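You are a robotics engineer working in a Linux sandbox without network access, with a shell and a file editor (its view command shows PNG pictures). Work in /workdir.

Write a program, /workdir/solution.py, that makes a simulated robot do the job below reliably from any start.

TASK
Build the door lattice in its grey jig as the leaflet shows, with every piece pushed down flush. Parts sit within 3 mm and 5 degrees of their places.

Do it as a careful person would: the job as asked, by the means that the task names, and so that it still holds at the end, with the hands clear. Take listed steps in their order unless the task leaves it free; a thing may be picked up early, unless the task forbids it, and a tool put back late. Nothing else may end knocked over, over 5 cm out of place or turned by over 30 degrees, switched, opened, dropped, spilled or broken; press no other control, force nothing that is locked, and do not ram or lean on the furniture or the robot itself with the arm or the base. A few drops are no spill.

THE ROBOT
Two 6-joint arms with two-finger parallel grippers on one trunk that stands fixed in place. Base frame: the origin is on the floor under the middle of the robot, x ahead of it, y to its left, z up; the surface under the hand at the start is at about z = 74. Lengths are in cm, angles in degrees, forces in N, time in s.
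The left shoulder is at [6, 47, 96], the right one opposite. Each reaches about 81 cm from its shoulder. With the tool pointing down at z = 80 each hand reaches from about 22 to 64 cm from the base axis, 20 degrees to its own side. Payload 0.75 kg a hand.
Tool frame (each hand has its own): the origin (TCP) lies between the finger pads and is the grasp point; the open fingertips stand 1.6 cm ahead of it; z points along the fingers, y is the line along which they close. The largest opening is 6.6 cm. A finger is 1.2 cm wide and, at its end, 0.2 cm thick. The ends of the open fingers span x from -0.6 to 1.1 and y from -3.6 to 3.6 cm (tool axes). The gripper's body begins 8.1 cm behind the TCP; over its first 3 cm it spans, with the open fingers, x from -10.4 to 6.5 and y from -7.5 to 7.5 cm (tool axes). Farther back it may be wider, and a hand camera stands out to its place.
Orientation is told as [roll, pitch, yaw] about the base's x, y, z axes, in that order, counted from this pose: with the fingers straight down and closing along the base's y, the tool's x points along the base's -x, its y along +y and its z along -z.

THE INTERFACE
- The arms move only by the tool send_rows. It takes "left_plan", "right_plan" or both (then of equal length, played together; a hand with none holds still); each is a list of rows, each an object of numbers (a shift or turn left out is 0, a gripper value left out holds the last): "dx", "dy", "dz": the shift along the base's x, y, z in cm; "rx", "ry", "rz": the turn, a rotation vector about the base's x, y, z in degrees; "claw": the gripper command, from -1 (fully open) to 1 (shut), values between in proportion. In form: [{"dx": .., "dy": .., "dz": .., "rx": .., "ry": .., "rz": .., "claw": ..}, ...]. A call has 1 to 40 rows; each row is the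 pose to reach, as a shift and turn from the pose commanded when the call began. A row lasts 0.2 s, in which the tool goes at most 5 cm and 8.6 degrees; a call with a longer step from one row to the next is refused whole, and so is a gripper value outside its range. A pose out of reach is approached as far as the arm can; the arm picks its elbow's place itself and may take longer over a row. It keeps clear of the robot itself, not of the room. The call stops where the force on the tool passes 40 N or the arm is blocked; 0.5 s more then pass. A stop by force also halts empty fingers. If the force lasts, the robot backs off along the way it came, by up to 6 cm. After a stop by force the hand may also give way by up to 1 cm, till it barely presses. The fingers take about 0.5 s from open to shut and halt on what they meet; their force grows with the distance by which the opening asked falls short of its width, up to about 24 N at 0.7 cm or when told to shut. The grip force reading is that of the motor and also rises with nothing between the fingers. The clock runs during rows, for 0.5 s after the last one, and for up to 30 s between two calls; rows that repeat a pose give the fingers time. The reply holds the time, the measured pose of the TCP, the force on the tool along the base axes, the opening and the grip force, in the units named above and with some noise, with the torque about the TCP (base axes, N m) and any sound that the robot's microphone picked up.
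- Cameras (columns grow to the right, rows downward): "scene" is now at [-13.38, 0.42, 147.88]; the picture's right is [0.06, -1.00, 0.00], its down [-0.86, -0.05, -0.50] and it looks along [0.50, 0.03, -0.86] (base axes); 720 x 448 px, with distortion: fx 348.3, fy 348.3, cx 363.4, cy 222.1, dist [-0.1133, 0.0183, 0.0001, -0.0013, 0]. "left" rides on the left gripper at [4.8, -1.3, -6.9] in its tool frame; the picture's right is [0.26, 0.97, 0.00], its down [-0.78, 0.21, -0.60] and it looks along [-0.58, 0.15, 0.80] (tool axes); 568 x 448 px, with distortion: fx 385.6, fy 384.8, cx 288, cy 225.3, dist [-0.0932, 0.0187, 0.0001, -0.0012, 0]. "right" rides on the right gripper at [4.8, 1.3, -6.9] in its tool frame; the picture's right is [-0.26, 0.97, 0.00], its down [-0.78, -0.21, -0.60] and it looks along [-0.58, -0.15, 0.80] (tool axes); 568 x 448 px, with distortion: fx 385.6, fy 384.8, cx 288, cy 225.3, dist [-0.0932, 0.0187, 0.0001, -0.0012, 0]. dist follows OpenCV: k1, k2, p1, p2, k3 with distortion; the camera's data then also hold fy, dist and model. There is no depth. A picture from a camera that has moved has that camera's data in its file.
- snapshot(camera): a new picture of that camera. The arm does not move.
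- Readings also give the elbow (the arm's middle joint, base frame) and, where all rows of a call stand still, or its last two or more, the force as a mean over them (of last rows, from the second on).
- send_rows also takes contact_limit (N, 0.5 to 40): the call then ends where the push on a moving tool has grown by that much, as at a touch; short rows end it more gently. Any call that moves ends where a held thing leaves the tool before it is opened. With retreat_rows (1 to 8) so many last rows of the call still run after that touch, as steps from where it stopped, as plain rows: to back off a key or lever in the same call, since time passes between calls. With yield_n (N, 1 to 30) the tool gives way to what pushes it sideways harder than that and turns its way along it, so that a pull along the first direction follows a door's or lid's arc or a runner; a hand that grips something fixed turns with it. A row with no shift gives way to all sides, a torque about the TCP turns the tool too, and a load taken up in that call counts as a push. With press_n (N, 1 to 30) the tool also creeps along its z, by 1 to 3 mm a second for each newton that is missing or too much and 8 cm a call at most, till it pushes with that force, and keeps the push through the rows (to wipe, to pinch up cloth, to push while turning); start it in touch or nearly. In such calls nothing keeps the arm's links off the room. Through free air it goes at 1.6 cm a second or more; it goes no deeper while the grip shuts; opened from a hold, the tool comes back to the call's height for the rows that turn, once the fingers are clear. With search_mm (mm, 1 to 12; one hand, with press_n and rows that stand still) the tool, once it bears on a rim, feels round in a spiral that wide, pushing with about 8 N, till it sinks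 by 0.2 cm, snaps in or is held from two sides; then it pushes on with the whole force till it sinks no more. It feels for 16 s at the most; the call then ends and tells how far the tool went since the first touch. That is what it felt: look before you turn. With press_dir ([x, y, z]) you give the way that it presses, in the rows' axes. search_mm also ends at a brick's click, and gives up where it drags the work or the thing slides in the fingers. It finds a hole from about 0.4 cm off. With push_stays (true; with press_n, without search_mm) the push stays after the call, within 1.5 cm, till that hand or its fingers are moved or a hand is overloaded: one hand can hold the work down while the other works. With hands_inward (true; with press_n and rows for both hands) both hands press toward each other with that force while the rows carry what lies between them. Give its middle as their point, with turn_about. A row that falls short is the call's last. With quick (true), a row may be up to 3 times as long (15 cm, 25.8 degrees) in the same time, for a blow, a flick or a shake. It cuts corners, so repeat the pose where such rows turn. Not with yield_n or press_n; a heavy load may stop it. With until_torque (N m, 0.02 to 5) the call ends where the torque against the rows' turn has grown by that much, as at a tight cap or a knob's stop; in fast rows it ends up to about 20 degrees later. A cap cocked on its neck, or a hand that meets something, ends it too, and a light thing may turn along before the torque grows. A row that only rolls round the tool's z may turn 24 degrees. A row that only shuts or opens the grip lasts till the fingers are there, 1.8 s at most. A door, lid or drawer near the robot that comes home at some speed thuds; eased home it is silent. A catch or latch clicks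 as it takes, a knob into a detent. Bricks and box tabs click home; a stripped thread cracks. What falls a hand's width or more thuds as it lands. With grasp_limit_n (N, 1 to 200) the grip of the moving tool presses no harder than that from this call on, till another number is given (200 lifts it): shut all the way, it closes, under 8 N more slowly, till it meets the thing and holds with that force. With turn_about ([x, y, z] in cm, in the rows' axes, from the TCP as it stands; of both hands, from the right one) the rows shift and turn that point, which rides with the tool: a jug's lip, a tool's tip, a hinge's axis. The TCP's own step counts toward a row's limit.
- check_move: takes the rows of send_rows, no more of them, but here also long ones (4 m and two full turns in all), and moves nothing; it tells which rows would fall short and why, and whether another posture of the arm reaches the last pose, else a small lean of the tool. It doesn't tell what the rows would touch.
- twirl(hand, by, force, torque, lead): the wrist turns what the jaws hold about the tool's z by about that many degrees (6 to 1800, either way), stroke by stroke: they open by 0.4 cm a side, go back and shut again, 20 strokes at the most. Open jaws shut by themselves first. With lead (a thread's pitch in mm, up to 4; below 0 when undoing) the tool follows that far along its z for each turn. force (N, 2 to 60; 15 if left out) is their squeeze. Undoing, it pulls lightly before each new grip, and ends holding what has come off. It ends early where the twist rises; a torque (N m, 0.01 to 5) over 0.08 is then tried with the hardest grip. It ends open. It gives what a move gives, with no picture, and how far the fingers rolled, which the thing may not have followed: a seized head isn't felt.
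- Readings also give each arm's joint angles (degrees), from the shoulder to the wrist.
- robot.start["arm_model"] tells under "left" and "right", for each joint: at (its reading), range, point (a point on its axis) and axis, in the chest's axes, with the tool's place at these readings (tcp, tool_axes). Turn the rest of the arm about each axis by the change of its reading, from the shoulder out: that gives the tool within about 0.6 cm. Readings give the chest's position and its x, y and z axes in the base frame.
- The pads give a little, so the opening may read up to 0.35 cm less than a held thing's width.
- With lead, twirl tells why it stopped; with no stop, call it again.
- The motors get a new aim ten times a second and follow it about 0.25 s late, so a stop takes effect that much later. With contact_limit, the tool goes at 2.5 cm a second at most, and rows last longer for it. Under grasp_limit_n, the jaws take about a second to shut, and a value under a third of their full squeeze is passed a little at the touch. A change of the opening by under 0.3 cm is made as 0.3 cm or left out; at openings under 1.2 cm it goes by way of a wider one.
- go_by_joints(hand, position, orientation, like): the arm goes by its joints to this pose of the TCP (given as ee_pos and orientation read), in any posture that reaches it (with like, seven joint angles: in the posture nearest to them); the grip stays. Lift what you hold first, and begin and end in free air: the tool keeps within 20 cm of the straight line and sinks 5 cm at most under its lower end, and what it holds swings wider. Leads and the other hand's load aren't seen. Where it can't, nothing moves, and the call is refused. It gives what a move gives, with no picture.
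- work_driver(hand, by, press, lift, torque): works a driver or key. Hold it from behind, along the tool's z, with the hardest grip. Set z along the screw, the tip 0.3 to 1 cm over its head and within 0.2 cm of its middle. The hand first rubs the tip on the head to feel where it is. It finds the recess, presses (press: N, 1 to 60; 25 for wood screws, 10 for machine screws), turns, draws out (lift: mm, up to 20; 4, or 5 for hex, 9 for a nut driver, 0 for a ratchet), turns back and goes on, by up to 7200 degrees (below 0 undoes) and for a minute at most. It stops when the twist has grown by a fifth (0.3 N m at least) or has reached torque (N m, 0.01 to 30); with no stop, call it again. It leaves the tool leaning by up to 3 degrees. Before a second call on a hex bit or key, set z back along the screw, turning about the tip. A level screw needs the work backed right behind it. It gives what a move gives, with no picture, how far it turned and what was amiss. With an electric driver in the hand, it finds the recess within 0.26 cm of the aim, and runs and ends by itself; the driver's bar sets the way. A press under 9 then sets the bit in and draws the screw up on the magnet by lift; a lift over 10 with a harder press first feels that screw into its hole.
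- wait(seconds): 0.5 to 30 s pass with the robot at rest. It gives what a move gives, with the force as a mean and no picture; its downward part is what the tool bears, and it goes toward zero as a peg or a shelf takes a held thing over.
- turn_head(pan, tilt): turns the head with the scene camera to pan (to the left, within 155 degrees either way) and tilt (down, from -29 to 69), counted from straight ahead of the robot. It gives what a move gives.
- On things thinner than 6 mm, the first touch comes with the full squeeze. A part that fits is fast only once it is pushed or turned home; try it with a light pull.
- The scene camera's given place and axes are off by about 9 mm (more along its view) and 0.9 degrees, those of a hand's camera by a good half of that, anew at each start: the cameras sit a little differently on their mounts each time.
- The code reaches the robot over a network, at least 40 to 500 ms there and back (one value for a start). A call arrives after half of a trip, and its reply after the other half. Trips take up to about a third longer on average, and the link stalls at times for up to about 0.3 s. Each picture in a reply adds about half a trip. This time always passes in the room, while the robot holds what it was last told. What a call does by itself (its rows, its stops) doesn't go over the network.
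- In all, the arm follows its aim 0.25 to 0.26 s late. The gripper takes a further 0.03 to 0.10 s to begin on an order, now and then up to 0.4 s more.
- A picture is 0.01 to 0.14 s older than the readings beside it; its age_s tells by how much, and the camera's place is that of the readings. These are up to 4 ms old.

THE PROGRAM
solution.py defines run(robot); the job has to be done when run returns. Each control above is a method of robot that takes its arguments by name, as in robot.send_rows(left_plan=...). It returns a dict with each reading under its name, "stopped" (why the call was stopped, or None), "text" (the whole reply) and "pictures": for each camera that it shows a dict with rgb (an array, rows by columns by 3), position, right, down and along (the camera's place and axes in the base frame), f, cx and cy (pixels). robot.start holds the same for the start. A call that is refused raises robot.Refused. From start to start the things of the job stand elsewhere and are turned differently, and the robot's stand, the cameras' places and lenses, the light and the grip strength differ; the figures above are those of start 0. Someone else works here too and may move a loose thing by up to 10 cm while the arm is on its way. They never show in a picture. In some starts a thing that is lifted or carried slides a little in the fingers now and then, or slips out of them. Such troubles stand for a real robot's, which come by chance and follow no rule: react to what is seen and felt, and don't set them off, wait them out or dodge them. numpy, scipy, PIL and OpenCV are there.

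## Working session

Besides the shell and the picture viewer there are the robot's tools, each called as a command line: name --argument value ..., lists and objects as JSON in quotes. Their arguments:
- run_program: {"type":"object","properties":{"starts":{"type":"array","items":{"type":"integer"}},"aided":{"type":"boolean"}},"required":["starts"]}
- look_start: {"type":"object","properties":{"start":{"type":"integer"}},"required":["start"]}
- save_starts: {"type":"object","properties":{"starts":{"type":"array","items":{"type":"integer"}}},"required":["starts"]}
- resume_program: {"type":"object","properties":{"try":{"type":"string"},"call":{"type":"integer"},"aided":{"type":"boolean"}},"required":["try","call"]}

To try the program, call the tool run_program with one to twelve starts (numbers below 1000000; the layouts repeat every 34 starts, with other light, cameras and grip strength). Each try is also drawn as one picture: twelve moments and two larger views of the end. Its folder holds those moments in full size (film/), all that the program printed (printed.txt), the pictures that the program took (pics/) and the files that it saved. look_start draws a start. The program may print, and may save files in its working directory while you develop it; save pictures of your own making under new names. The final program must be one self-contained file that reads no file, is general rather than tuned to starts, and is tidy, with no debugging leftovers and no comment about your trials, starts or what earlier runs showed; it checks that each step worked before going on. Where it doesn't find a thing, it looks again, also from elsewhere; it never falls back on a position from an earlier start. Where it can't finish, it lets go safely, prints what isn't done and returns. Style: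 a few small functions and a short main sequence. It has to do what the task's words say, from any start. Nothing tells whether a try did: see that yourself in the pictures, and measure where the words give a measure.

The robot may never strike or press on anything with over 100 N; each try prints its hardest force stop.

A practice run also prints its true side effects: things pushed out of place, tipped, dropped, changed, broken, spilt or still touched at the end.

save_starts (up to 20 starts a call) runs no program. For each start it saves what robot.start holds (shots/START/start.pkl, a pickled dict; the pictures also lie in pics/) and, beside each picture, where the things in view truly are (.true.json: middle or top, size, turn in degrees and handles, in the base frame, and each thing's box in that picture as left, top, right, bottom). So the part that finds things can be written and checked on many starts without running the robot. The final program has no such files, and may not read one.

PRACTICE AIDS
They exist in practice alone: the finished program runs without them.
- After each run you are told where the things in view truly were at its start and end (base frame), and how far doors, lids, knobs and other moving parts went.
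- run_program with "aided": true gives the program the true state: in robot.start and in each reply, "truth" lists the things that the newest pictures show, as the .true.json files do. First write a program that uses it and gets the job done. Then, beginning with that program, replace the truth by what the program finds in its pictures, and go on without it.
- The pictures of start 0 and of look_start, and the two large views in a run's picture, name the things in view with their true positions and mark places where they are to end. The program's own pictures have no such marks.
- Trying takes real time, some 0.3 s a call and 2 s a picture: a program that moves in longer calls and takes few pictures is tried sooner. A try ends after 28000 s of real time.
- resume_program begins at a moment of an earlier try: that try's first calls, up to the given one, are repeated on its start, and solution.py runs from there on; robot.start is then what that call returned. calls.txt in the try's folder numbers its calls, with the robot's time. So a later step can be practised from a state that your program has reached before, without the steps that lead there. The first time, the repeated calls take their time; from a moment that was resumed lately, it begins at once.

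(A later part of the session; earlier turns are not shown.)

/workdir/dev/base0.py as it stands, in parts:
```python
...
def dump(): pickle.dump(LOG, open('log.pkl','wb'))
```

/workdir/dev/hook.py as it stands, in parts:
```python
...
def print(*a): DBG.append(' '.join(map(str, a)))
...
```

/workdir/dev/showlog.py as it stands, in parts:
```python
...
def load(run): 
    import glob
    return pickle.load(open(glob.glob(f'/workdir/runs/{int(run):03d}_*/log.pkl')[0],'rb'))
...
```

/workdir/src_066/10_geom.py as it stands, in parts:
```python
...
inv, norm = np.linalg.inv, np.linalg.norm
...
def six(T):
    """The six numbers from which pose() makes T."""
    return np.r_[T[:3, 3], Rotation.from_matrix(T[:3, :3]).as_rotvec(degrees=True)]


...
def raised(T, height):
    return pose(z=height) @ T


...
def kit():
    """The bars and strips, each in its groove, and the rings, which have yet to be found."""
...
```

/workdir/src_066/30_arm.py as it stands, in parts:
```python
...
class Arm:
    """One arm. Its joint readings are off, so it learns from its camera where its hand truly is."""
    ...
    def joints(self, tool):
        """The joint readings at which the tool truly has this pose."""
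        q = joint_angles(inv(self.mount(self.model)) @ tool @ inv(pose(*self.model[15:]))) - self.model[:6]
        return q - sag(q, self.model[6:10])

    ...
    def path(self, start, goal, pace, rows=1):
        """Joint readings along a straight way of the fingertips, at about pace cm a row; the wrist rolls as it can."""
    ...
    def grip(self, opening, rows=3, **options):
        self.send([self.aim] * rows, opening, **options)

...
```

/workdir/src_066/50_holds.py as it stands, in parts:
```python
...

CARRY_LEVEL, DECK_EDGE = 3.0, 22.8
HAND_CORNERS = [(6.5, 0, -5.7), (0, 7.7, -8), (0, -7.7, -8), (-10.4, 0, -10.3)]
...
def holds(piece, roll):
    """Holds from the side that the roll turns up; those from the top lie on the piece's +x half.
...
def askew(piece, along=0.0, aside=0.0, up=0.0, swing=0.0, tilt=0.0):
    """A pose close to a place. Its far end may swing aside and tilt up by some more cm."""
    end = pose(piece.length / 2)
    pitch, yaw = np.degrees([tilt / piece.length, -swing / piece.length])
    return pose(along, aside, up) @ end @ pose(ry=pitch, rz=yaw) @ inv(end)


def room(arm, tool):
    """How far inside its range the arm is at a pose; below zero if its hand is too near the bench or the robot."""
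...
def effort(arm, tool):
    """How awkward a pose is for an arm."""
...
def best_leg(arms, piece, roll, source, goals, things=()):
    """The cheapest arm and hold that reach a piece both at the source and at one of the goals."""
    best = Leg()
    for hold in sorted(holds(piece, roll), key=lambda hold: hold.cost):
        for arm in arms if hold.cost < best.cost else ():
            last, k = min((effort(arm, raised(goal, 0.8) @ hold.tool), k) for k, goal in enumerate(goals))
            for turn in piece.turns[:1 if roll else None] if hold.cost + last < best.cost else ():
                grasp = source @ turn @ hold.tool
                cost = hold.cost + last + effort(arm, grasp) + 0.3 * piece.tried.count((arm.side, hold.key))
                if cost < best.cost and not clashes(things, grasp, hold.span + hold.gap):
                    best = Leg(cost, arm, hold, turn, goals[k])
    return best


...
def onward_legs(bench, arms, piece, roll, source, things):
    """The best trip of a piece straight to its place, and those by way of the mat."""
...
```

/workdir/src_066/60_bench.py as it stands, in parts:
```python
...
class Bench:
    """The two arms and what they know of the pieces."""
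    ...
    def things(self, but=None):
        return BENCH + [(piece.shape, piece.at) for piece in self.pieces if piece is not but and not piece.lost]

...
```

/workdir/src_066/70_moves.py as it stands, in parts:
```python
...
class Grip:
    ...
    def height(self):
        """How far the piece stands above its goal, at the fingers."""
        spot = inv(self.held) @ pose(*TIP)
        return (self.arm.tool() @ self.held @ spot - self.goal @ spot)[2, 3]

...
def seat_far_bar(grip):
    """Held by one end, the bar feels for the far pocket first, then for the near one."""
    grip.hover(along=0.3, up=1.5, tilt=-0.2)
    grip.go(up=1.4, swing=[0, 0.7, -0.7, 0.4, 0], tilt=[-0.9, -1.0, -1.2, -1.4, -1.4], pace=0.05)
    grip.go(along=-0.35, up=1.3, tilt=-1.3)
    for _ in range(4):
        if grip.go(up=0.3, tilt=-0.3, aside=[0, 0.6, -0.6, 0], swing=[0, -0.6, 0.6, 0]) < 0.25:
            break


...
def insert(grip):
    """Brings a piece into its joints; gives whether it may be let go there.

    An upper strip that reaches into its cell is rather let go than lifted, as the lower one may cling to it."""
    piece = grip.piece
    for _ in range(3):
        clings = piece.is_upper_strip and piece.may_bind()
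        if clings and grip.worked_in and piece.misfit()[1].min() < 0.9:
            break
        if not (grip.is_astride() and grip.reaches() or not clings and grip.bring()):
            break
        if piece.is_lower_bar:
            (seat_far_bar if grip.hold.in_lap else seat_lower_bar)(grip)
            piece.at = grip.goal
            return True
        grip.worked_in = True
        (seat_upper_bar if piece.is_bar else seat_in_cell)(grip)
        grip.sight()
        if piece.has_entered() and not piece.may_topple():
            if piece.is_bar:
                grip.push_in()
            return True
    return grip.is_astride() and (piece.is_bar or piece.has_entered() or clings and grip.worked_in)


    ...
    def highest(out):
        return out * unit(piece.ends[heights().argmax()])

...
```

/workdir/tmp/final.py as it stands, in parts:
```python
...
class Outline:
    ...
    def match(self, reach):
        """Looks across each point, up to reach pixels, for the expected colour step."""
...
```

```bash
cd /workdir; cat > dev/fb1.py <<'E'
import sys,glob,pickle,os
src=''.join(open(f).read() for f in sorted(glob.glob('/workdir/src/[1-8]*.py')))
exec(src); np.set_printoptions(precision=2,suppress=True,linewidth=200)
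for run in sorted(glob.glob('runs/06[36]_*')):
    if not os.path.exists(run+'/log.pkl'): print(run,'no log'); continue
    P=pickle.load(open(run+'/log.pkl','rb'))[5]
    if 'bar 1 held+' not in P: continue
    S=pickle.loads(P['bar 1 held+']); pickle.dump(S,open('tmp/fb_'+run[5:]+'.pkl','wb'))
    g=S['grip']; a=Arm.__new__(Arm); vars(a).update(S['arms'][g['arm']]); p=kit()[0]
    print(run,g['hold']['key'],'highest',a.highest[1],'jig',six(a.jig))
    for h in holds(p,0):
        if h.in_lap and h.key[3]==90 and h.lean>=30:
            out=[]
            for kw in (dict(up=0.8),dict(up=1.3,tilt=-1.4,along=-0.35),dict(up=1.4,tilt=-1.2,swing=0.7),dict(up=1.4,tilt=-1.2,swing=-0.7),dict(up=0.3,tilt=-0.3,aside=0.6,swing=-0.6,along=-0.35)):
                t=g['goal']@askew(p,**kw)@h.tool; q=a.joints(t); out.append('%5.1f(q1 %4.1f q2 %4.1f)'%(room(a,t),q[1],q[2]))
            print('   ',h.lean,round(h.cost+effort(a,raised(g['goal'],.8)@h.tool),2),*out)
E
python3 dev/fb1.py
```

```text
runs/063_start147 (0, 0, 0, 180, 10) highest 69.9 jig [53.7  -4.29 76.1   0.    0.   -0.65]
    30 12.77   9.4(q1 60.6 q2 50.0)   6.8(q1 63.2 q2 43.8)   7.5(q1 62.5 q2 45.0)   8.6(q1 61.4 q2 47.2)   9.4(q1 60.6 q2 51.0)
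    34 13.39   5.7(q1 64.3 q2 44.0)   2.7(q1 67.3 q2 36.9)   3.3(q1 66.7 q2 38.1)   4.9(q1 65.1 q2 41.2)   5.9(q1 64.1 q2 45.4)
    38 16.95   1.3(q1 68.7 q2 36.8)  -2.7(q1 72.7 q2 27.6)  -1.9(q1 71.9 q2 29.0)   0.4(q1 69.6 q2 33.7)   1.9(q1 68.1 q2 38.8)
    41 inf  -2.7(q1 72.7 q2 29.8) -11.7(q1 81.7 q2 10.8)  -8.9(q1 78.9 q2 16.2)  -3.9(q1 73.9 q2 26.2)  -1.0(q1 71.8 q2 32.7)
    44 inf  -1.0(q1 79.0 q2 18.3) -12.3(q1 82.3 q2 10.8) -12.2(q1 82.2 q2 10.8) -12.2(q1 82.2 q2 10.8)  -1.0(q1 76.6 q2 24.4)
    47 inf  -1.0(q1 83.5 q2 10.8)  -1.0(q1 83.0 q2 10.8) -12.9(q1 82.9 q2 10.8) -12.9(q1 82.9 q2 10.8)  -1.0(q1 84.0 q2 10.8)
    50 inf  -1.0(q1 84.2 q2 10.8)  -1.0(q1 83.7 q2 10.8)  -1.0(q1 83.6 q2 10.8)  -1.0(q1 83.6 q2 10.8)  -1.0(q1 84.7 q2 10.8)
runs/063_start172 (0, 11.3, 0.4, 90, 38) highest 69.9 jig [57.29 -1.26 76.1   0.    0.    0.74]
    30 inf  -9.1(q1 79.1 q2 10.6)  -8.7(q1 78.7 q2 10.6)  -8.6(q1 78.6 q2 10.6)  -8.6(q1 78.6 q2 10.6)  -9.6(q1 79.6 q2 10.6)
    34 16.3   0.8(q1 69.2 q2 32.2)  -4.1(q1 74.1 q2 21.3)  -3.4(q1 73.4 q2 22.6)  -0.3(q1 70.3 q2 28.8)  -3.7(q1 73.7 q2 24.0)
    38 13.4   4.3(q1 65.7 q2 40.9)   1.6(q1 68.4 q2 34.5)   1.9(q1 68.1 q2 34.9)   3.9(q1 66.1 q2 38.9)   1.3(q1 68.7 q2 35.8)
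    41 13.63   6.0(q1 64.0 q2 45.7)   3.9(q1 66.1 q2 40.5)   4.1(q1 65.9 q2 40.7)   5.8(q1 64.2 q2 44.3)   3.5(q1 66.5 q2 41.5)
    44 14.0   7.2(q1 62.8 q2 49.7)   5.5(q1 64.5 q2 45.2)   5.6(q1 64.4 q2 45.3)   7.3(q1 62.7 q2 48.7)   5.0(q1 65.0 q2 46.1)
    47 14.44   8.1(q1 61.9 q2 53.1)   6.6(q1 63.4 q2 49.2)   6.7(q1 63.3 q2 49.1)   8.3(q1 61.7 q2 52.4)   6.0(q1 64.0 q2 49.8)
    50 14.93   8.6(q1 61.4 q2 56.0)   7.4(q1 62.6 q2 52.5)   7.5(q1 62.5 q2 52.4)   9.0(q1 61.0 q2 55.5)  -1.0(q1 63.3 q2 53.0)
runs/063_start173 (0, 11.3, 0.4, 90, 34) highest 69.9 jig [58.18 -2.85 76.1   0.    0.    0.58]
    30 inf  -1.5(q1 71.5 q2 25.9)  -8.1(q1 78.1 q2 11.9)  -8.0(q1 78.0 q2 11.9)  -4.7(q1 74.7 q2 18.5)  -8.9(q1 78.9 q2 11.9)
    34 13.02   3.6(q1 66.4 q2 37.8)   0.0(q1 70.0 q2 29.7)   0.5(q1 69.5 q2 30.5)   2.8(q1 67.2 q2 35.0)  -0.0(q1 70.0 q2 31.4)
    38 13.19   6.5(q1 63.5 q2 45.3)   4.1(q1 65.9 q2 39.7)   4.4(q1 65.6 q2 40.0)   6.2(q1 63.8 q2 43.5)   3.8(q1 66.2 q2 40.8)
    41 13.52   8.0(q1 62.0 q2 49.7)   6.1(q1 63.9 q2 44.9)   6.3(q1 63.7 q2 45.1)   7.9(q1 62.1 q2 48.4)   5.6(q1 64.4 q2 45.8)
    44 13.92   9.0(q1 61.0 q2 53.4)   7.5(q1 62.5 q2 49.3)   7.6(q1 62.4 q2 49.3)   9.1(q1 60.9 q2 52.4)   6.9(q1 63.1 q2 50.0)
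    47 14.38   9.8(q1 60.2 q2 56.6)   8.4(q1 61.6 q2 52.9)   8.5(q1 61.5 q2 52.9)  10.0(q1 60.0 q2 55.9)   7.8(q1 62.2 q2 53.5)
    50 14.91   9.7(q1 59.8 q2 59.3)   9.1(q1 60.9 q2 56.0)   9.2(q1 60.8 q2 55.9)  10.2(q1 59.4 q2 58.9)  -1.0(q1 61.6 q2 56.5)
runs/063_start174 (0, 11.3, 0.4, 90, 34) highest 69.9 jig [57.08 -4.47 76.1   0.    0.   -0.65]
    30 inf  -1.6(q1 71.6 q2 26.0)  -8.8(q1 78.8 q2 10.6)  -8.7(q1 78.7 q2 10.6)  -4.2(q1 74.2 q2 19.7)  -9.7(q1 79.7 q2 10.6)
    34 13.1   3.3(q1 66.7 q2 37.2)  -0.2(q1 70.2 q2 29.4)   0.3(q1 69.7 q2 30.2)   2.5(q1 67.5 q2 34.5)  -0.2(q1 70.2 q2 31.1)
    38 13.24   6.1(q1 63.9 q2 44.6)   3.8(q1 66.2 q2 39.0)   4.0(q1 66.0 q2 39.4)   5.8(q1 64.2 q2 42.8)   3.4(q1 66.6 q2 40.1)
    41 13.56   7.5(q1 62.5 q2 48.9)   5.6(q1 64.4 q2 44.2)   5.8(q1 64.2 q2 44.4)   7.4(q1 62.6 q2 47.6)   5.1(q1 64.9 q2 45.1)
    44 13.96   8.6(q1 61.4 q2 52.6)   7.0(q1 63.0 q2 48.5)   7.1(q1 62.9 q2 48.6)   8.6(q1 61.4 q2 51.6)   6.4(q1 63.6 q2 49.2)
    47 14.42   9.3(q1 60.7 q2 55.8)   8.0(q1 62.0 q2 52.1)   8.0(q1 62.0 q2 52.1)   9.5(q1 60.5 q2 55.1)   7.3(q1 62.7 q2 52.7)
    50 14.92   9.7(q1 60.3 q2 58.5)   8.6(q1 61.4 q2 55.2)   8.7(q1 61.3 q2 55.1)  10.1(q1 59.9 q2 58.0)  -1.0(q1 62.1 q2 55.7)
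runs/063_start175 (0, 11.3, 0.4, 90, 34) highest 68.08666874430914 jig [55.8  -3.8  76.1   0.    0.   -0.09]
    30 16.19   0.6(q1 67.6 q2 34.1)  -4.1(q1 72.2 q2 23.8)  -3.2(q1 71.4 q2 25.3)  -0.7(q1 68.9 q2 30.4)  -3.7(q1 71.9 q2 26.4)
    34 12.93   4.2(q1 64.0 q2 42.8)   1.5(q1 66.7 q2 36.4)   1.9(q1 66.3 q2 37.0)   3.6(q1 64.6 q2 40.5)   1.2(q1 67.0 q2 37.8)
    38 13.2   6.5(q1 61.7 q2 49.2)   4.5(q1 63.7 q2 44.2)   4.7(q1 63.5 q2 44.5)   6.3(q1 61.9 q2 47.6)   4.1(q1 64.1 q2 45.3)
    41 13.54   7.7(q1 60.5 q2 53.1)   6.0(q1 62.2 q2 48.8)   6.2(q1 62.0 q2 48.9)   7.7(q1 60.5 q2 51.9)   5.5(q1 62.7 q2 49.7)
    44 13.96   8.6(q1 59.6 q2 56.5)   7.2(q1 61.0 q2 52.6)   7.3(q1 60.9 q2 52.7)   8.7(q1 59.5 q2 55.6)   6.6(q1 61.6 q2 53.4)
    47 14.42   9.2(q1 59.0 q2 59.4)   8.0(q1 60.2 q2 55.9)   8.1(q1 60.1 q2 55.9)   9.5(q1 58.7 q2 58.7)   7.3(q1 60.9 q2 56.6)
    50 14.97   8.5(q1 58.6 q2 62.0)   8.5(q1 59.7 q2 58.8)   8.6(q1 59.6 q2 58.7)   9.1(q1 58.2 q2 61.5)  -1.0(q1 60.4 q2 59.3)
runs/063_start176 (0, 11.3, 0.4, 90, 38) highest 69.9 jig [55.86 -4.98 76.1   0.    0.   -0.4 ]
    30 inf  -8.5(q1 78.5 q2 12.1)  -8.1(q1 78.1 q2 12.1)  -8.0(q1 78.0 q2 12.1)  -8.0(q1 78.0 q2 12.1)  -9.0(q1 79.0 q2 12.1)
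    34 inf  -0.4(q1 70.4 q2 30.0)  -8.8(q1 78.8 q2 12.1)  -8.7(q1 78.7 q2 12.1)  -2.0(q1 72.0 q2 25.7)  -6.9(q1 76.9 q2 17.9)
    38 13.51   3.6(q1 66.4 q2 39.7)   0.5(q1 69.5 q2 32.6)   0.8(q1 69.2 q2 33.1)   3.1(q1 66.9 q2 37.6)   0.3(q1 69.7 q2 34.1)
    41 13.68   5.5(q1 64.5 q2 44.9)   3.2(q1 66.8 q2 39.3)   3.4(q1 66.6 q2 39.5)   5.3(q1 64.7 q2 43.4)   2.8(q1 67.2 q2 40.4)
    44 14.02   6.8(q1 63.2 q2 49.1)   4.9(q1 65.1 q2 44.4)   5.1(q1 64.9 q2 44.5)   6.8(q1 63.2 q2 48.0)   4.4(q1 65.6 q2 45.3)
    47 14.45   7.7(q1 62.3 q2 52.7)   6.2(q1 63.8 q2 48.6)   6.3(q1 63.7 q2 48.5)   7.9(q1 62.1 q2 51.9)   5.6(q1 64.4 q2 49.2)
    50 14.95   8.3(q1 61.7 q2 55.7)   7.0(q1 63.0 q2 52.0)   7.1(q1 62.9 q2 51.9)   8.7(q1 61.3 q2 55.2)  -1.0(q1 63.7 q2 52.5)
runs/063_start177 (0, 11.3, 0.4, 90, 34) highest 69.9 jig [55.73 -3.14 76.1   0.    0.   -0.31]
    30 inf  -0.1(q1 70.1 q2 28.4)  -8.4(q1 78.4 q2 10.8)  -8.3(q1 78.3 q2 10.8)  -2.1(q1 72.1 q2 23.4)  -7.4(q1 77.4 q2 14.7)
    34 12.9   4.3(q1 65.7 q2 38.9)   1.2(q1 68.8 q2 31.7)   1.6(q1 68.4 q2 32.4)   3.6(q1 66.4 q2 36.3)   1.0(q1 69.0 q2 33.1)
    38 13.16   7.0(q1 63.0 q2 46.0)   4.8(q1 65.2 q2 40.7)   5.1(q1 64.9 q2 41.0)   6.7(q1 63.3 q2 44.3)   4.4(q1 65.6 q2 41.7)
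    41 13.5   8.4(q1 61.6 q2 50.2)   6.6(q1 63.4 q2 45.7)   6.8(q1 63.2 q2 45.9)   8.3(q1 61.7 q2 48.9)   6.1(q1 63.9 q2 46.5)
    44 13.91   9.4(q1 60.6 q2 53.8)   7.9(q1 62.1 q2 49.8)   8.0(q1 62.0 q2 49.9)   9.5(q1 60.5 q2 52.9)   7.3(q1 62.7 q2 50.5)
    47 14.38  10.1(q1 59.9 q2 56.9)   8.8(q1 61.2 q2 53.3)   8.9(q1 61.1 q2 53.3)  10.4(q1 59.6 q2 56.2)   8.1(q1 61.9 q2 53.9)
    50 14.92   9.7(q1 59.5 q2 59.6)   9.5(q1 60.5 q2 56.3)   9.5(q1 60.5 q2 56.2)  10.3(q1 59.1 q2 59.2)  -1.0(q1 61.3 q2 56.8)
runs/066_start172 (0, 11.3, 0.4, 90, 38) highest 69.9 jig [57.3  -1.26 76.1   0.    0.    0.73]
    30 inf  -9.0(q1 79.0 q2 10.9)  -8.6(q1 78.6 q2 10.9)  -8.5(q1 78.5 q2 10.9)  -8.5(q1 78.5 q2 10.9)  -9.5(q1 79.5 q2 10.9)
    34 16.35   0.8(q1 69.2 q2 32.1)  -4.3(q1 74.3 q2 20.9)  -3.6(q1 73.6 q2 22.2)  -0.4(q1 70.4 q2 28.7)  -3.8(q1 73.8 q2 23.7)
    38 13.39   4.3(q1 65.7 q2 40.9)   1.6(q1 68.4 q2 34.5)   1.9(q1 68.1 q2 34.9)   3.9(q1 66.1 q2 38.9)   1.3(q1 68.7 q2 35.8)
    41 13.63   6.0(q1 64.0 q2 45.8)   3.9(q1 66.1 q2 40.6)   4.1(q1 65.9 q2 40.8)   5.9(q1 64.1 q2 44.3)   3.5(q1 66.5 q2 41.6)
    44 13.99   7.3(q1 62.7 q2 49.8)   5.5(q1 64.5 q2 45.3)   5.7(q1 64.3 q2 45.4)   7.3(q1 62.7 q2 48.8)   5.0(q1 65.0 q2 46.2)
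    47 14.43   8.2(q1 61.8 q2 53.2)   6.7(q1 63.3 q2 49.3)   6.8(q1 63.2 q2 49.3)   8.4(q1 61.6 q2 52.5)   6.1(q1 63.9 q2 50.0)
    50 14.93   8.7(q1 61.3 q2 56.2)   7.5(q1 62.5 q2 52.6)   7.5(q1 62.5 q2 52.5)   9.1(q1 60.9 q2 55.7)  -1.0(q1 63.2 q2 53.2)
runs/066_start178 (0, 11.3, 0.4, 90, 34) highest 69.9 jig [56.08 -3.72 76.1   0.    0.   -0.46]
    30 inf  -1.5(q1 71.5 q2 25.8)  -8.3(q1 78.3 q2 11.3)  -8.2(q1 78.2 q2 11.3)  -4.5(q1 74.5 q2 18.8)  -9.2(q1 79.2 q2 11.3)
    34 13.04   3.5(q1 66.5 q2 37.4)  -0.0(q1 70.0 q2 29.4)   0.5(q1 69.5 q2 30.2)   2.7(q1 67.3 q2 34.6)  -0.1(q1 70.1 q2 31.1)
    38 13.2   6.3(q1 63.7 q2 44.8)   4.0(q1 66.0 q2 39.2)   4.3(q1 65.7 q2 39.6)   6.0(q1 64.0 q2 43.1)   3.6(q1 66.4 q2 40.3)
    41 13.53   7.8(q1 62.2 q2 49.2)   5.9(q1 64.1 q2 44.5)   6.1(q1 63.9 q2 44.7)   7.7(q1 62.3 q2 47.9)   5.4(q1 64.6 q2 45.4)
    44 13.93   8.9(q1 61.1 q2 52.9)   7.3(q1 62.7 q2 48.8)   7.4(q1 62.6 q2 48.9)   9.0(q1 61.0 q2 51.9)   6.7(q1 63.3 q2 49.5)
    47 14.39   9.6(q1 60.4 q2 56.1)   8.3(q1 61.7 q2 52.4)   8.4(q1 61.6 q2 52.4)   9.9(q1 60.1 q2 55.4)   7.6(q1 62.4 q2 53.0)
    50 14.91   9.7(q1 59.9 q2 58.8)   8.9(q1 61.1 q2 55.5)   9.0(q1 61.0 q2 55.4)  10.3(q1 59.5 q2 58.4)  -1.0(q1 61.8 q2 56.0)
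runs/066_start179 (0, 11.3, 0.4, 90, 38) highest 69.9 jig [56.88 -3.97 76.1   0.    0.   -0.76]
    30 inf  -5.7(q1 75.7 q2 17.7)  -8.2(q1 78.2 q2 11.8)  -8.1(q1 78.1 q2 11.8)  -8.1(q1 78.1 q2 11.8)  -9.1(q1 79.1 q2 11.8)
    34 15.56   1.8(q1 68.2 q2 34.3)  -2.7(q1 72.7 q2 24.2)  -2.1(q1 72.1 q2 25.4)   0.8(q1 69.2 q2 31.1)  -2.4(q1 72.4 q2 26.6)
    38 13.31   5.1(q1 64.9 q2 42.7)   2.5(q1 67.5 q2 36.5)   2.8(q1 67.2 q2 36.9)   4.7(q1 65.3 q2 40.7)   2.2(q1 67.8 q2 37.7)
    41 13.58   6.8(q1 63.2 q2 47.4)   4.7(q1 65.3 q2 42.3)   4.9(q1 65.1 q2 42.5)   6.6(q1 63.4 q2 46.0)   4.3(q1 65.7 q2 43.3)
    44 13.97   8.0(q1 62.0 q2 51.4)   6.3(q1 63.7 q2 47.0)   6.4(q1 63.6 q2 47.0)   8.0(q1 62.0 q2 50.3)   5.7(q1 64.3 q2 47.8)
    47 14.42   8.8(q1 61.2 q2 54.7)   7.4(q1 62.6 q2 50.8)   7.5(q1 62.5 q2 50.8)   9.0(q1 61.0 q2 54.0)   6.7(q1 63.3 q2 51.5)
    50 14.92   9.3(q1 60.7 q2 57.6)   8.1(q1 61.9 q2 54.1)   8.2(q1 61.8 q2 54.0)   9.7(q1 60.3 q2 57.1)  -1.0(q1 62.6 q2 54.6)
runs/066_start180 (0, 11.3, 0.4, 90, 34) highest 69.9 jig [55.63 -1.23 76.1   0.    0.    0.6 ]
    30 inf  -0.3(q1 70.3 q2 28.2)  -8.1(q1 78.1 q2 11.7)  -8.0(q1 78.0 q2 11.7)  -2.5(q1 72.5 q2 22.7)  -9.0(q1 79.0 q2 11.7)
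    34 12.92   4.3(q1 65.7 q2 39.0)   1.0(q1 69.0 q2 31.5)   1.5(q1 68.5 q2 32.2)   3.6(q1 66.4 q2 36.4)   0.9(q1 69.1 q2 33.1)
    38 13.16   7.0(q1 63.0 q2 46.2)   4.8(q1 65.2 q2 40.7)   5.0(q1 65.0 q2 41.1)   6.7(q1 63.3 q2 44.5)   4.4(q1 65.6 q2 41.8)
    41 13.51   8.4(q1 61.6 q2 50.5)   6.6(q1 63.4 q2 45.8)   6.8(q1 63.2 q2 46.0)   8.3(q1 61.7 q2 49.2)   6.1(q1 63.9 q2 46.7)
    44 13.92   9.4(q1 60.6 q2 54.1)   7.9(q1 62.1 q2 50.0)   8.0(q1 62.0 q2 50.1)   9.5(q1 60.5 q2 53.1)   7.3(q1 62.7 q2 50.7)
    47 14.38  10.1(q1 59.9 q2 57.2)   8.8(q1 61.2 q2 53.5)   8.9(q1 61.1 q2 53.5)  10.4(q1 59.6 q2 56.5)   8.2(q1 61.8 q2 54.1)
    50 14.93   9.4(q1 59.4 q2 59.9)   9.5(q1 60.5 q2 56.6)   9.5(q1 60.5 q2 56.5)  10.0(q1 59.0 q2 59.4)  -1.0(q1 61.3 q2 57.1)
```

```bash
cd /workdir; python3 - <<'E'
import re
p='src/50_holds.py'; s=open(p).read()
old="""        for arm in arms if hold.cost < best.cost else ():
            last, k = min((effort(arm, raised(goal, 0.8) @ hold.tool), k) for k, goal in enumerate(goals))
"""
new="""        dipped = askew(piece, tilt=-FAR_DIP * (piece.is_bar and hold.in_lap)) @ hold.tool
        for arm in arms if hold.cost < best.cost else ():
            last, k = min((effort(arm, raised(goal, 0.8) @ dipped), k) for k, goal in enumerate(goals))
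"""
assert old in s; s=s.replace(old,new)
s=s.replace("CARRY_LEVEL, DECK_EDGE = 3.0, 22.8","CARRY_LEVEL, FAR_DIP, DECK_EDGE = 3.0, 1.4, 22.8"); open(p,'w').write(s)
p='src/70_moves.py'; s=open(p).read()
old="""            (seat_far_bar if grip.hold.in_lap else seat_lower_bar)(grip)
            piece.at = grip.goal
"""
new="""            (seat_far_bar if grip.hold.in_lap else seat_lower_bar)(grip)
            if grip.hold.in_lap and grip.height() > 0.5:
                continue
            piece.at = grip.goal
"""
assert old in s; s=s.replace(old,new)
old="tilt=[-0.9, -1.0, -1.2, -1.4, -1.4], pace=0.05)"
assert old in s; s=s.replace(old,"tilt=[-0.9, -1.0, -1.2, -FAR_DIP, -FAR_DIP], pace=0.05)")
open(p,'w').write(s)
E
cat > dev/fb2.py <<'E'
import sys,glob,pickle,os
src=''.join(open(f).read() for f in sorted(glob.glob('/workdir/src/[1-8]*.py')))
exec(src); np.set_printoptions(precision=2,suppress=True,linewidth=200)
for f in sorted(glob.glob('tmp/fb_*.pkl')):
    S=pickle.load(open(f,'rb')); b=Bench.__new__(Bench); b.pieces=kit(); b.arms=[]
    for d in S['arms']:
        a=Arm.__new__(Arm); vars(a).update(d); b.arms.append(a)
    out=[]
    for i in (0,1):
        p=b.pieces[i]
        for _ in range(3):
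            leg=min(onward_legs(b,b.arms,p,0,p.at,b.things(p)),key=lambda l:l.cost)
            t=leg.goal@askew(p,up=1.3,tilt=-1.4,along=-.35)@leg.hold.tool
            out.append(f'{leg.arm.side[0]} {leg.hold.key} c{leg.cost:.1f} src{room(leg.arm,p.at@leg.turn@leg.hold.tool):.1f} slack {room(leg.arm,t):.1f} |'); p.at=leg.goal
            if norm((p.at-p.place)[:3,3])<.01: break
    print(f[7:-4],*out)
E
python3 dev/fb2.py; grep -h "go up=0.3 tilt=-0.3" -A1 runs/0[56]*/dbg.txt | grep -B1 "measure bar" | grep -v '^--' | paste - - | sed -E 's/.*\] ([0-9.-]+)\s+measure (bar . [0-9.]+) .*\[([^]]*)\]$/\1 \2 \3/' | sort -n | awk '{print}' | tail -25
```

```text
063_start147 l (0, 0, 0, 0, 10) c19.3 src10.1 slack 15.5 | r (0, 11.3, 0.3, 90, 41) c15.0 src12.6 slack 3.8 | l (0, 0, 0, 180, 10) c11.0 src15.0 slack 9.0 | r (0, 8.0, 0.0, 180, 41) c6.8 src11.3 slack 1.7 |
063_start172 l (0, 0, 0, 0, 10) c19.2 src13.5 slack 16.5 | r (0, 11.3, 0.3, 90, 41) c15.0 src12.9 slack 3.9 | l (0, 0, 0, 180, 10) c10.4 src17.9 slack 10.4 | r (0, 8.0, 0.0, 180, 38) c6.3 src10.2 slack 2.1 |
063_start173 l (0, 0, 0, 180, 10) c18.8 src12.4 slack 10.7 | r (0, 11.3, 0.4, 90, 38) c14.5 src10.9 slack 4.1 | l (0, 0, 0, 0, 10) c9.8 src17.1 slack 16.9 | r (0, 8.0, 0.0, 180, 34) c5.7 src8.3 slack 2.3 |
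063_start174 l (0, 0, 0, 180, 10) c18.9 src11.9 slack 10.4 | r (0, 11.3, 0.4, 90, 38) c14.6 src11.4 slack 3.8 | l (0, 0, 0, 180, 10) c9.6 src16.6 slack 10.4 | r (0, 8.0, 0.0, 180, 30) c5.5 src8.3 slack -0.1 |
063_start175 l (0, 0, 0, 0, 10) c18.9 src10.0 slack 15.3 | r (0, 11.3, 0.4, 90, 38) c14.5 src10.1 slack 4.5 | l (0, 0, 0, 180, 10) c9.5 src15.0 slack 8.6 | r (0, 8.0, 0.0, 180, 30) c5.3 src6.3 slack 2.0 |
063_start176 l (0, 0, 0, 180, 10) c19.4 src11.0 slack 9.5 | r (0, 11.3, 0.3, 90, 41) c15.1 src12.7 slack 3.2 | l (0, 0, 0, 0, 10) c11.0 src15.8 slack 16.0 | r (0, 8.0, 0.0, 180, 41) c6.8 src10.8 slack 1.7 |
063_start177 l (0, 0, 0, 0, 10) c18.7 src13.7 slack 17.7 | r (0, 11.3, 0.4, 90, 38) c14.5 src10.9 slack 4.8 | l (0, 0, 0, 0, 10) c9.4 src18.1 slack 17.7 | r (0, 8.0, 0.0, 180, 30) c5.3 src8.5 slack 0.6 |
066_start172 l (0, 0, 0, 0, 10) c19.2 src13.5 slack 16.5 | r (0, 11.3, 0.3, 90, 41) c15.0 src12.9 slack 3.9 | l (0, 0, 0, 0, 10) c10.4 src17.9 slack 16.5 | r (0, 8.0, 0.0, 180, 38) c6.3 src10.2 slack 2.1 |
066_start178 l (0, 0, 0, 0, 10) c18.8 src11.8 slack 16.7 | r (0, 11.3, 0.4, 90, 38) c14.6 src10.7 slack 4.0 | l (0, 0, 0, 180, 10) c9.8 src16.5 slack 10.4 | r (0, 8.0, 0.0, 180, 34) c5.7 src8.4 slack 2.1 |
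066_start179 l (0, 0, 0, 180, 10) c19.1 src12.8 slack 10.7 | r (0, 11.3, 0.4, 90, 38) c14.8 src11.1 slack 2.5 | l (0, 0, 0, 180, 10) c10.0 src17.3 slack 10.7 | r (0, 8.0, 0.0, 180, 34) c5.9 src8.5 slack 0.6 |
066_start180 l (0, 0, 0, 180, 10) c18.8 src10.8 slack 9.2 | r (0, 11.3, 0.4, 90, 38) c14.5 src10.7 slack 4.8 | l (0, 0, 0, 0, 10) c9.4 src15.7 slack 15.6 | r (0, 8.0, 0.0, 180, 30) c5.2 src7.5 slack 1.4 |
```

```bash
cd /workdir; python3 - <<'E'
import glob,re
rows=[]
for f in sorted(glob.glob('runs/0[456]*/dbg.txt')):
    L=open(f).read().split('\n'); lean=None
    for i,l in enumerate(L):
        m=re.match(r'bar (\d) right \(0, 11.3, [-\d.]+, -?90, (\d+)\)',l)
        if m: lean=m.group(2)
        if 'go up=0.3 tilt=-0.3' in l and 'go up=0.3 tilt=-0.3' not in L[i+1]:
            ms=[x for x in L[i+1:i+12] if 'measure' in x][:1]
            rows.append((float(l.split()[-1]),lean,f[5:17],ms[0].split()[3] if ms else None, ms[0].split('[')[-1] if ms else None))
for r in sorted(rows)[-30:]: print(*r)
print(len(rows), {k:sum(r[1]==k for r in rows) for k in set(r[1] for r in rows)})
E
python3 dev/final.py
```

```text
0.23 41 062_start172 0.98 10.13  0.01 -0.14  0.83  0.78 90.01]
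0.24 34 055_start110 0.97 10.15  0.01 -0.13  0.91  0.94 90.02]
0.24 34 061_start148 0.98 10.16  0.01 -0.13  0.91  0.82 90.  ]
0.24 34 062_start171 0.97 10.17  0.04 -0.13  0.72  0.74 89.96]
0.25 34 051_start75/ 0.98 10.19  0.03 -0.12  0.75  0.8  89.96]
0.25 38 052_start109 0.97 10.17  0.03 -0.12  0.59  0.72 89.94]
0.25 38 055_start102 0.99 10.19  0.05 -0.13  0.83  0.82 90.03]
0.25 38 061_start145 0.99 10.14 -0.05 -0.12  0.69  0.71 90.01]
0.25 38 066_start179 0.96  10.18  -0.02  -0.12  -0.99   0.93 -89.95]
0.26 38 052_start83/ 0.94 10.13  0.02 -0.12  0.87  0.93 90.  ]
0.27 38 051_start83/ 0.94 10.13  0.04 -0.13  0.78  0.81 90.02]
0.29 34 059_start141 0.95  10.13   0.02  -0.13  -0.84   0.86 -89.96]
0.31 38 061_start142 0.94 10.15  0.03 -0.13  0.9   0.94 90.06]
0.32 38 059_start138 0.98 10.16  0.05 -0.12  0.77  0.82 90.13]
0.32 38 062_start154 0.99 10.15  0.05 -0.12  0.78  0.84 89.96]
0.32 38 062_start172 0.97 10.14  0.04 -0.14  0.78  0.8  89.97]
0.34 34 041_start50/ in    STOP 90 stopped in row 6 (right hand): the force on the tool passed its limit at 40 N (the readings are from after the stop); the commanded pose is now the measured one
0.34 34 061_start136 0.96 10.15 -0.06 -0.13  0.92  0.88 90.09]
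0.37 38 052_start113 0.97 10.15 -0.06 -0.14  0.73  0.68 90.06]
0.4 34 061_start141 0.94 10.12  0.03 -0.12  0.83  0.84 90.  ]
0.41 34 059_start143 0.97 10.15  0.03 -0.12  0.79  0.83 89.95]
0.44 34 055_start107 0.97 10.16 -0.04 -0.13  0.98  0.96 90.16]
0.51 34 062_start170 0.98 10.12 -0.05 -0.12  0.89  0.87 90.  ]
0.56 34 052_start120 0.97 10.15  0.04 -0.12  0.85  0.85 90.03]
0.7 34 052_start109 0.64 10.02  0.08  0.36 -0.84  0.75 89.82]
0.71 34 052_start115 0.97  10.15   0.03  -0.11  -0.87   0.84 -89.99]
0.79 34 063_start174 0.68 10.07  0.04  0.43 -0.53  0.67 89.74]
0.83 34 055_start102 0.6  9.96 -0.21  0.33 -0.74  0.78 89.43]
0.88 34 059_start136 0.73 10.01 -0.25  0.34 -0.75  0.69 89.26]
0.88 34 066_start178 0.33 10.28  0.03  0.16 -0.8  -0.99 90.13]
85 {'38': 33, '41': 3, '34': 49}
1781 lines; over 120: []
long functions [('cast', 24), ('insert', 25), ('carry_piece', 28), ('install', 23), ('__init__', 25)]
```

```bash
cd /workdir; sed -i 's/grip.hold.in_lap and grip.height() > 0.5:/grip.hold.in_lap and grip.height() > 0.6:/' src/70_moves.py; python3 dev/final.py; rm -rf src_068; cp -r src src_068; grep -n "DEBUG\|checkpoint\|keep(" solution.py | head; df -h /workdir | tail -1
```

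```text
1781 lines; over 120: []
long functions [('cast', 24), ('insert', 25), ('carry_piece', 28), ('install', 23), ('__init__', 25)]
/dev/vda        252G  3.3G   78G   4% /
```

run_program --starts '[21]'

```text
start 21: the program ran to its end; ended at 2607 s after 1363 calls; force stops 1, the hardest at 40 N; side effects: none; picture: runs/068_start21/film.png
truly, at the start (base frame, cm): 
truly, at the end (base frame, cm): frame bar middle [66.5, -3.0, 76.0], turned -90.0 degrees; lattice strip middle [59.6, -3.0, 76.0], turned -90.0 degrees; lattice strip middle [53.0, -3.0, 76.0], turned -90.0 degrees; frame bar middle [46.1, -3.0, 76.0], turned -90.0 degrees; frame bar middle [56.3, 7.2, 76.0], turned 0.0 degrees; lattice strip middle [56.3, 0.3, 76.0], turned 0.0 degrees; lattice strip middle [56.3, -6.3, 76.0], turned -180.0 degrees; frame bar middle [56.3, -13.2, 76.0], turned -180.0 degrees; diagonal brace middle [62.9, 3.6, 76.0], turned 45.0 degrees; diagonal brace middle [62.8, 3.6, 76.0], turned 135.0 degrees; diagonal brace middle [62.9, -9.6, 76.0], turned -45.0 degrees; diagonal brace middle [62.9, -9.6, 76.1], turned 45.0 degrees; diagonal brace middle [49.7, 3.6, 76.0], turned 135.0 degrees; diagonal brace middle [49.7, 3.6, 76.0], turned 45.0 degrees; diagonal brace middle [49.7, -9.6, 76.0], turned 46.0 degrees; diagonal brace middle [49.7, -9.6, 76.0], turned -45.0 degrees
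bar 1: bar 1 is not in the fingers
strip 5: the left arm was stopped
All pieces sit flush in the jig.
```

```bash
cd /workdir; cat dev/ends.py; python3 dev/ends.py 1 068_start21
```

```text
# ends.py run... : last hand pictures of runs
import sys,glob,cv2,numpy as np
sys.path.insert(0,'/workdir/dev')
from mont import mont
ims=[]
for r in sys.argv[2:]:
    fs=sorted(glob.glob(f'/workdir/runs/{r}/pics/*.png'),key=lambda s:int(s.split('/')[-1].split('_')[0]))
    im=cv2.imread(fs[-1])[::-1,::-1].copy(); cv2.putText(im,r,(5,22),0,0.7,(0,255,255),2); ims.append(im)
mont(ims,int(sys.argv[1]),'/workdir/tmp/s.png')
```

View /workdir/tmp/s.png

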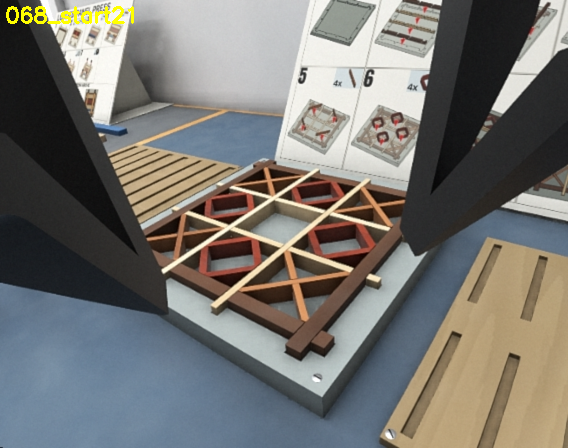

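```bash
cd /workdir; for r in runs/06[1-8]_*; do echo $r $(stat -c '%y' $r/solution.py | cut -c12-19) $(stat -c '%y' $r/printed.txt | cut -c12-19) $(ls $r/pics 2>/dev/null | wc -l) $(wc -l < $r/calls.txt); done; ls -la --time-style=full-iso src_06*/80_main.py solution.py; uptime
```

```text
runs/061_start116 06:00:16 06:58:04 0 1576
runs/061_start136 06:00:23 06:53:54 0 1569
runs/061_start141 06:00:23 06:48:41 0 1308
runs/061_start142 06:00:49 07:03:28 0 1538
runs/061_start145 06:00:22 06:55:26 0 1563
runs/061_start146 06:00:05 07:15:11 0 2248
runs/061_start147 06:00:05 06:26:08 0 880
runs/061_start148 06:00:50 06:41:00 0 1278
runs/061_start149 06:00:04 06:45:33 0 1341
runs/061_start150 06:00:44 06:44:46 0 1353
runs/061_start151 06:00:47 06:42:04 0 1324
runs/061_start152 06:00:01 06:51:33 0 1378
runs/062_start146 07:30:32 08:12:16 0 1531
runs/062_start147 07:30:16 09:43:20 0 2979
runs/062_start153 07:30:33 08:14:07 0 1464
runs/062_start154 07:30:34 08:12:55 0 1393
runs/062_start155 07:30:16 08:13:03 0 1343
runs/062_start170 07:30:16 08:11:43 0 1404
runs/062_start171 07:30:15 08:14:39 0 1292
runs/062_start172 07:30:33 08:22:26 0 2173
runs/063_start147 10:03:13 11:00:39 0 1821
runs/063_start172 10:03:13 10:31:48 0 1278
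runs/063_start173 10:03:25 10:46:18 0 1498
runs/063_start174 10:03:24 10:50:00 0 1467
runs/063_start175 10:03:25 10:43:20 0 1321
runs/063_start176 10:03:12 10:56:28 0 1833
runs/063_start177 10:03:13 11:02:12 0 1609
runs/064_start176 12:15:45 12:45:25 198 1184
runs/065_start177 12:46:24 13:17:10 80 1221
runs/066_start172 14:06:56 14:47:33 482 1339
runs/066_start178 14:06:56 15:10:46 684 1941
runs/066_start179 14:06:57 14:56:46 542 1559
runs/066_start180 14:06:56 14:48:53 468 1258
runs/067_start20 19:55:18 20:02:18 108 264
runs/068_start21 20:04:49 20:57:04 504 1363
-rw-r--r-- 1 agent agent 83214 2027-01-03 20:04:37.276450096 +0000 solution.py
-rw-r--r-- 1 agent agent  2589 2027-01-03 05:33:38.614826591 +0000 src_060/80_main.py
-rw-r--r-- 1 agent agent  2589 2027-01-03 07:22:20.210795484 +0000 src_061/80_main.py
-rw-r--r-- 1 agent agent  2589 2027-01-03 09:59:11.102138271 +0000 src_062/80_main.py
-rw-r--r-- 1 agent agent  2902 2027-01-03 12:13:25.630048433 +0000 src_063/80_main.py
-rw-r--r-- 1 agent agent  2902 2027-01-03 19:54:36.233884327 +0000 src_066/80_main.py
-rw-r--r-- 1 agent agent  2902 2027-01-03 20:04:37.691877883 +0000 src_068/80_main.py
 20:58:28 up  9:20,  0 users,  load average: 0.23, 0.10, 0.02
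```

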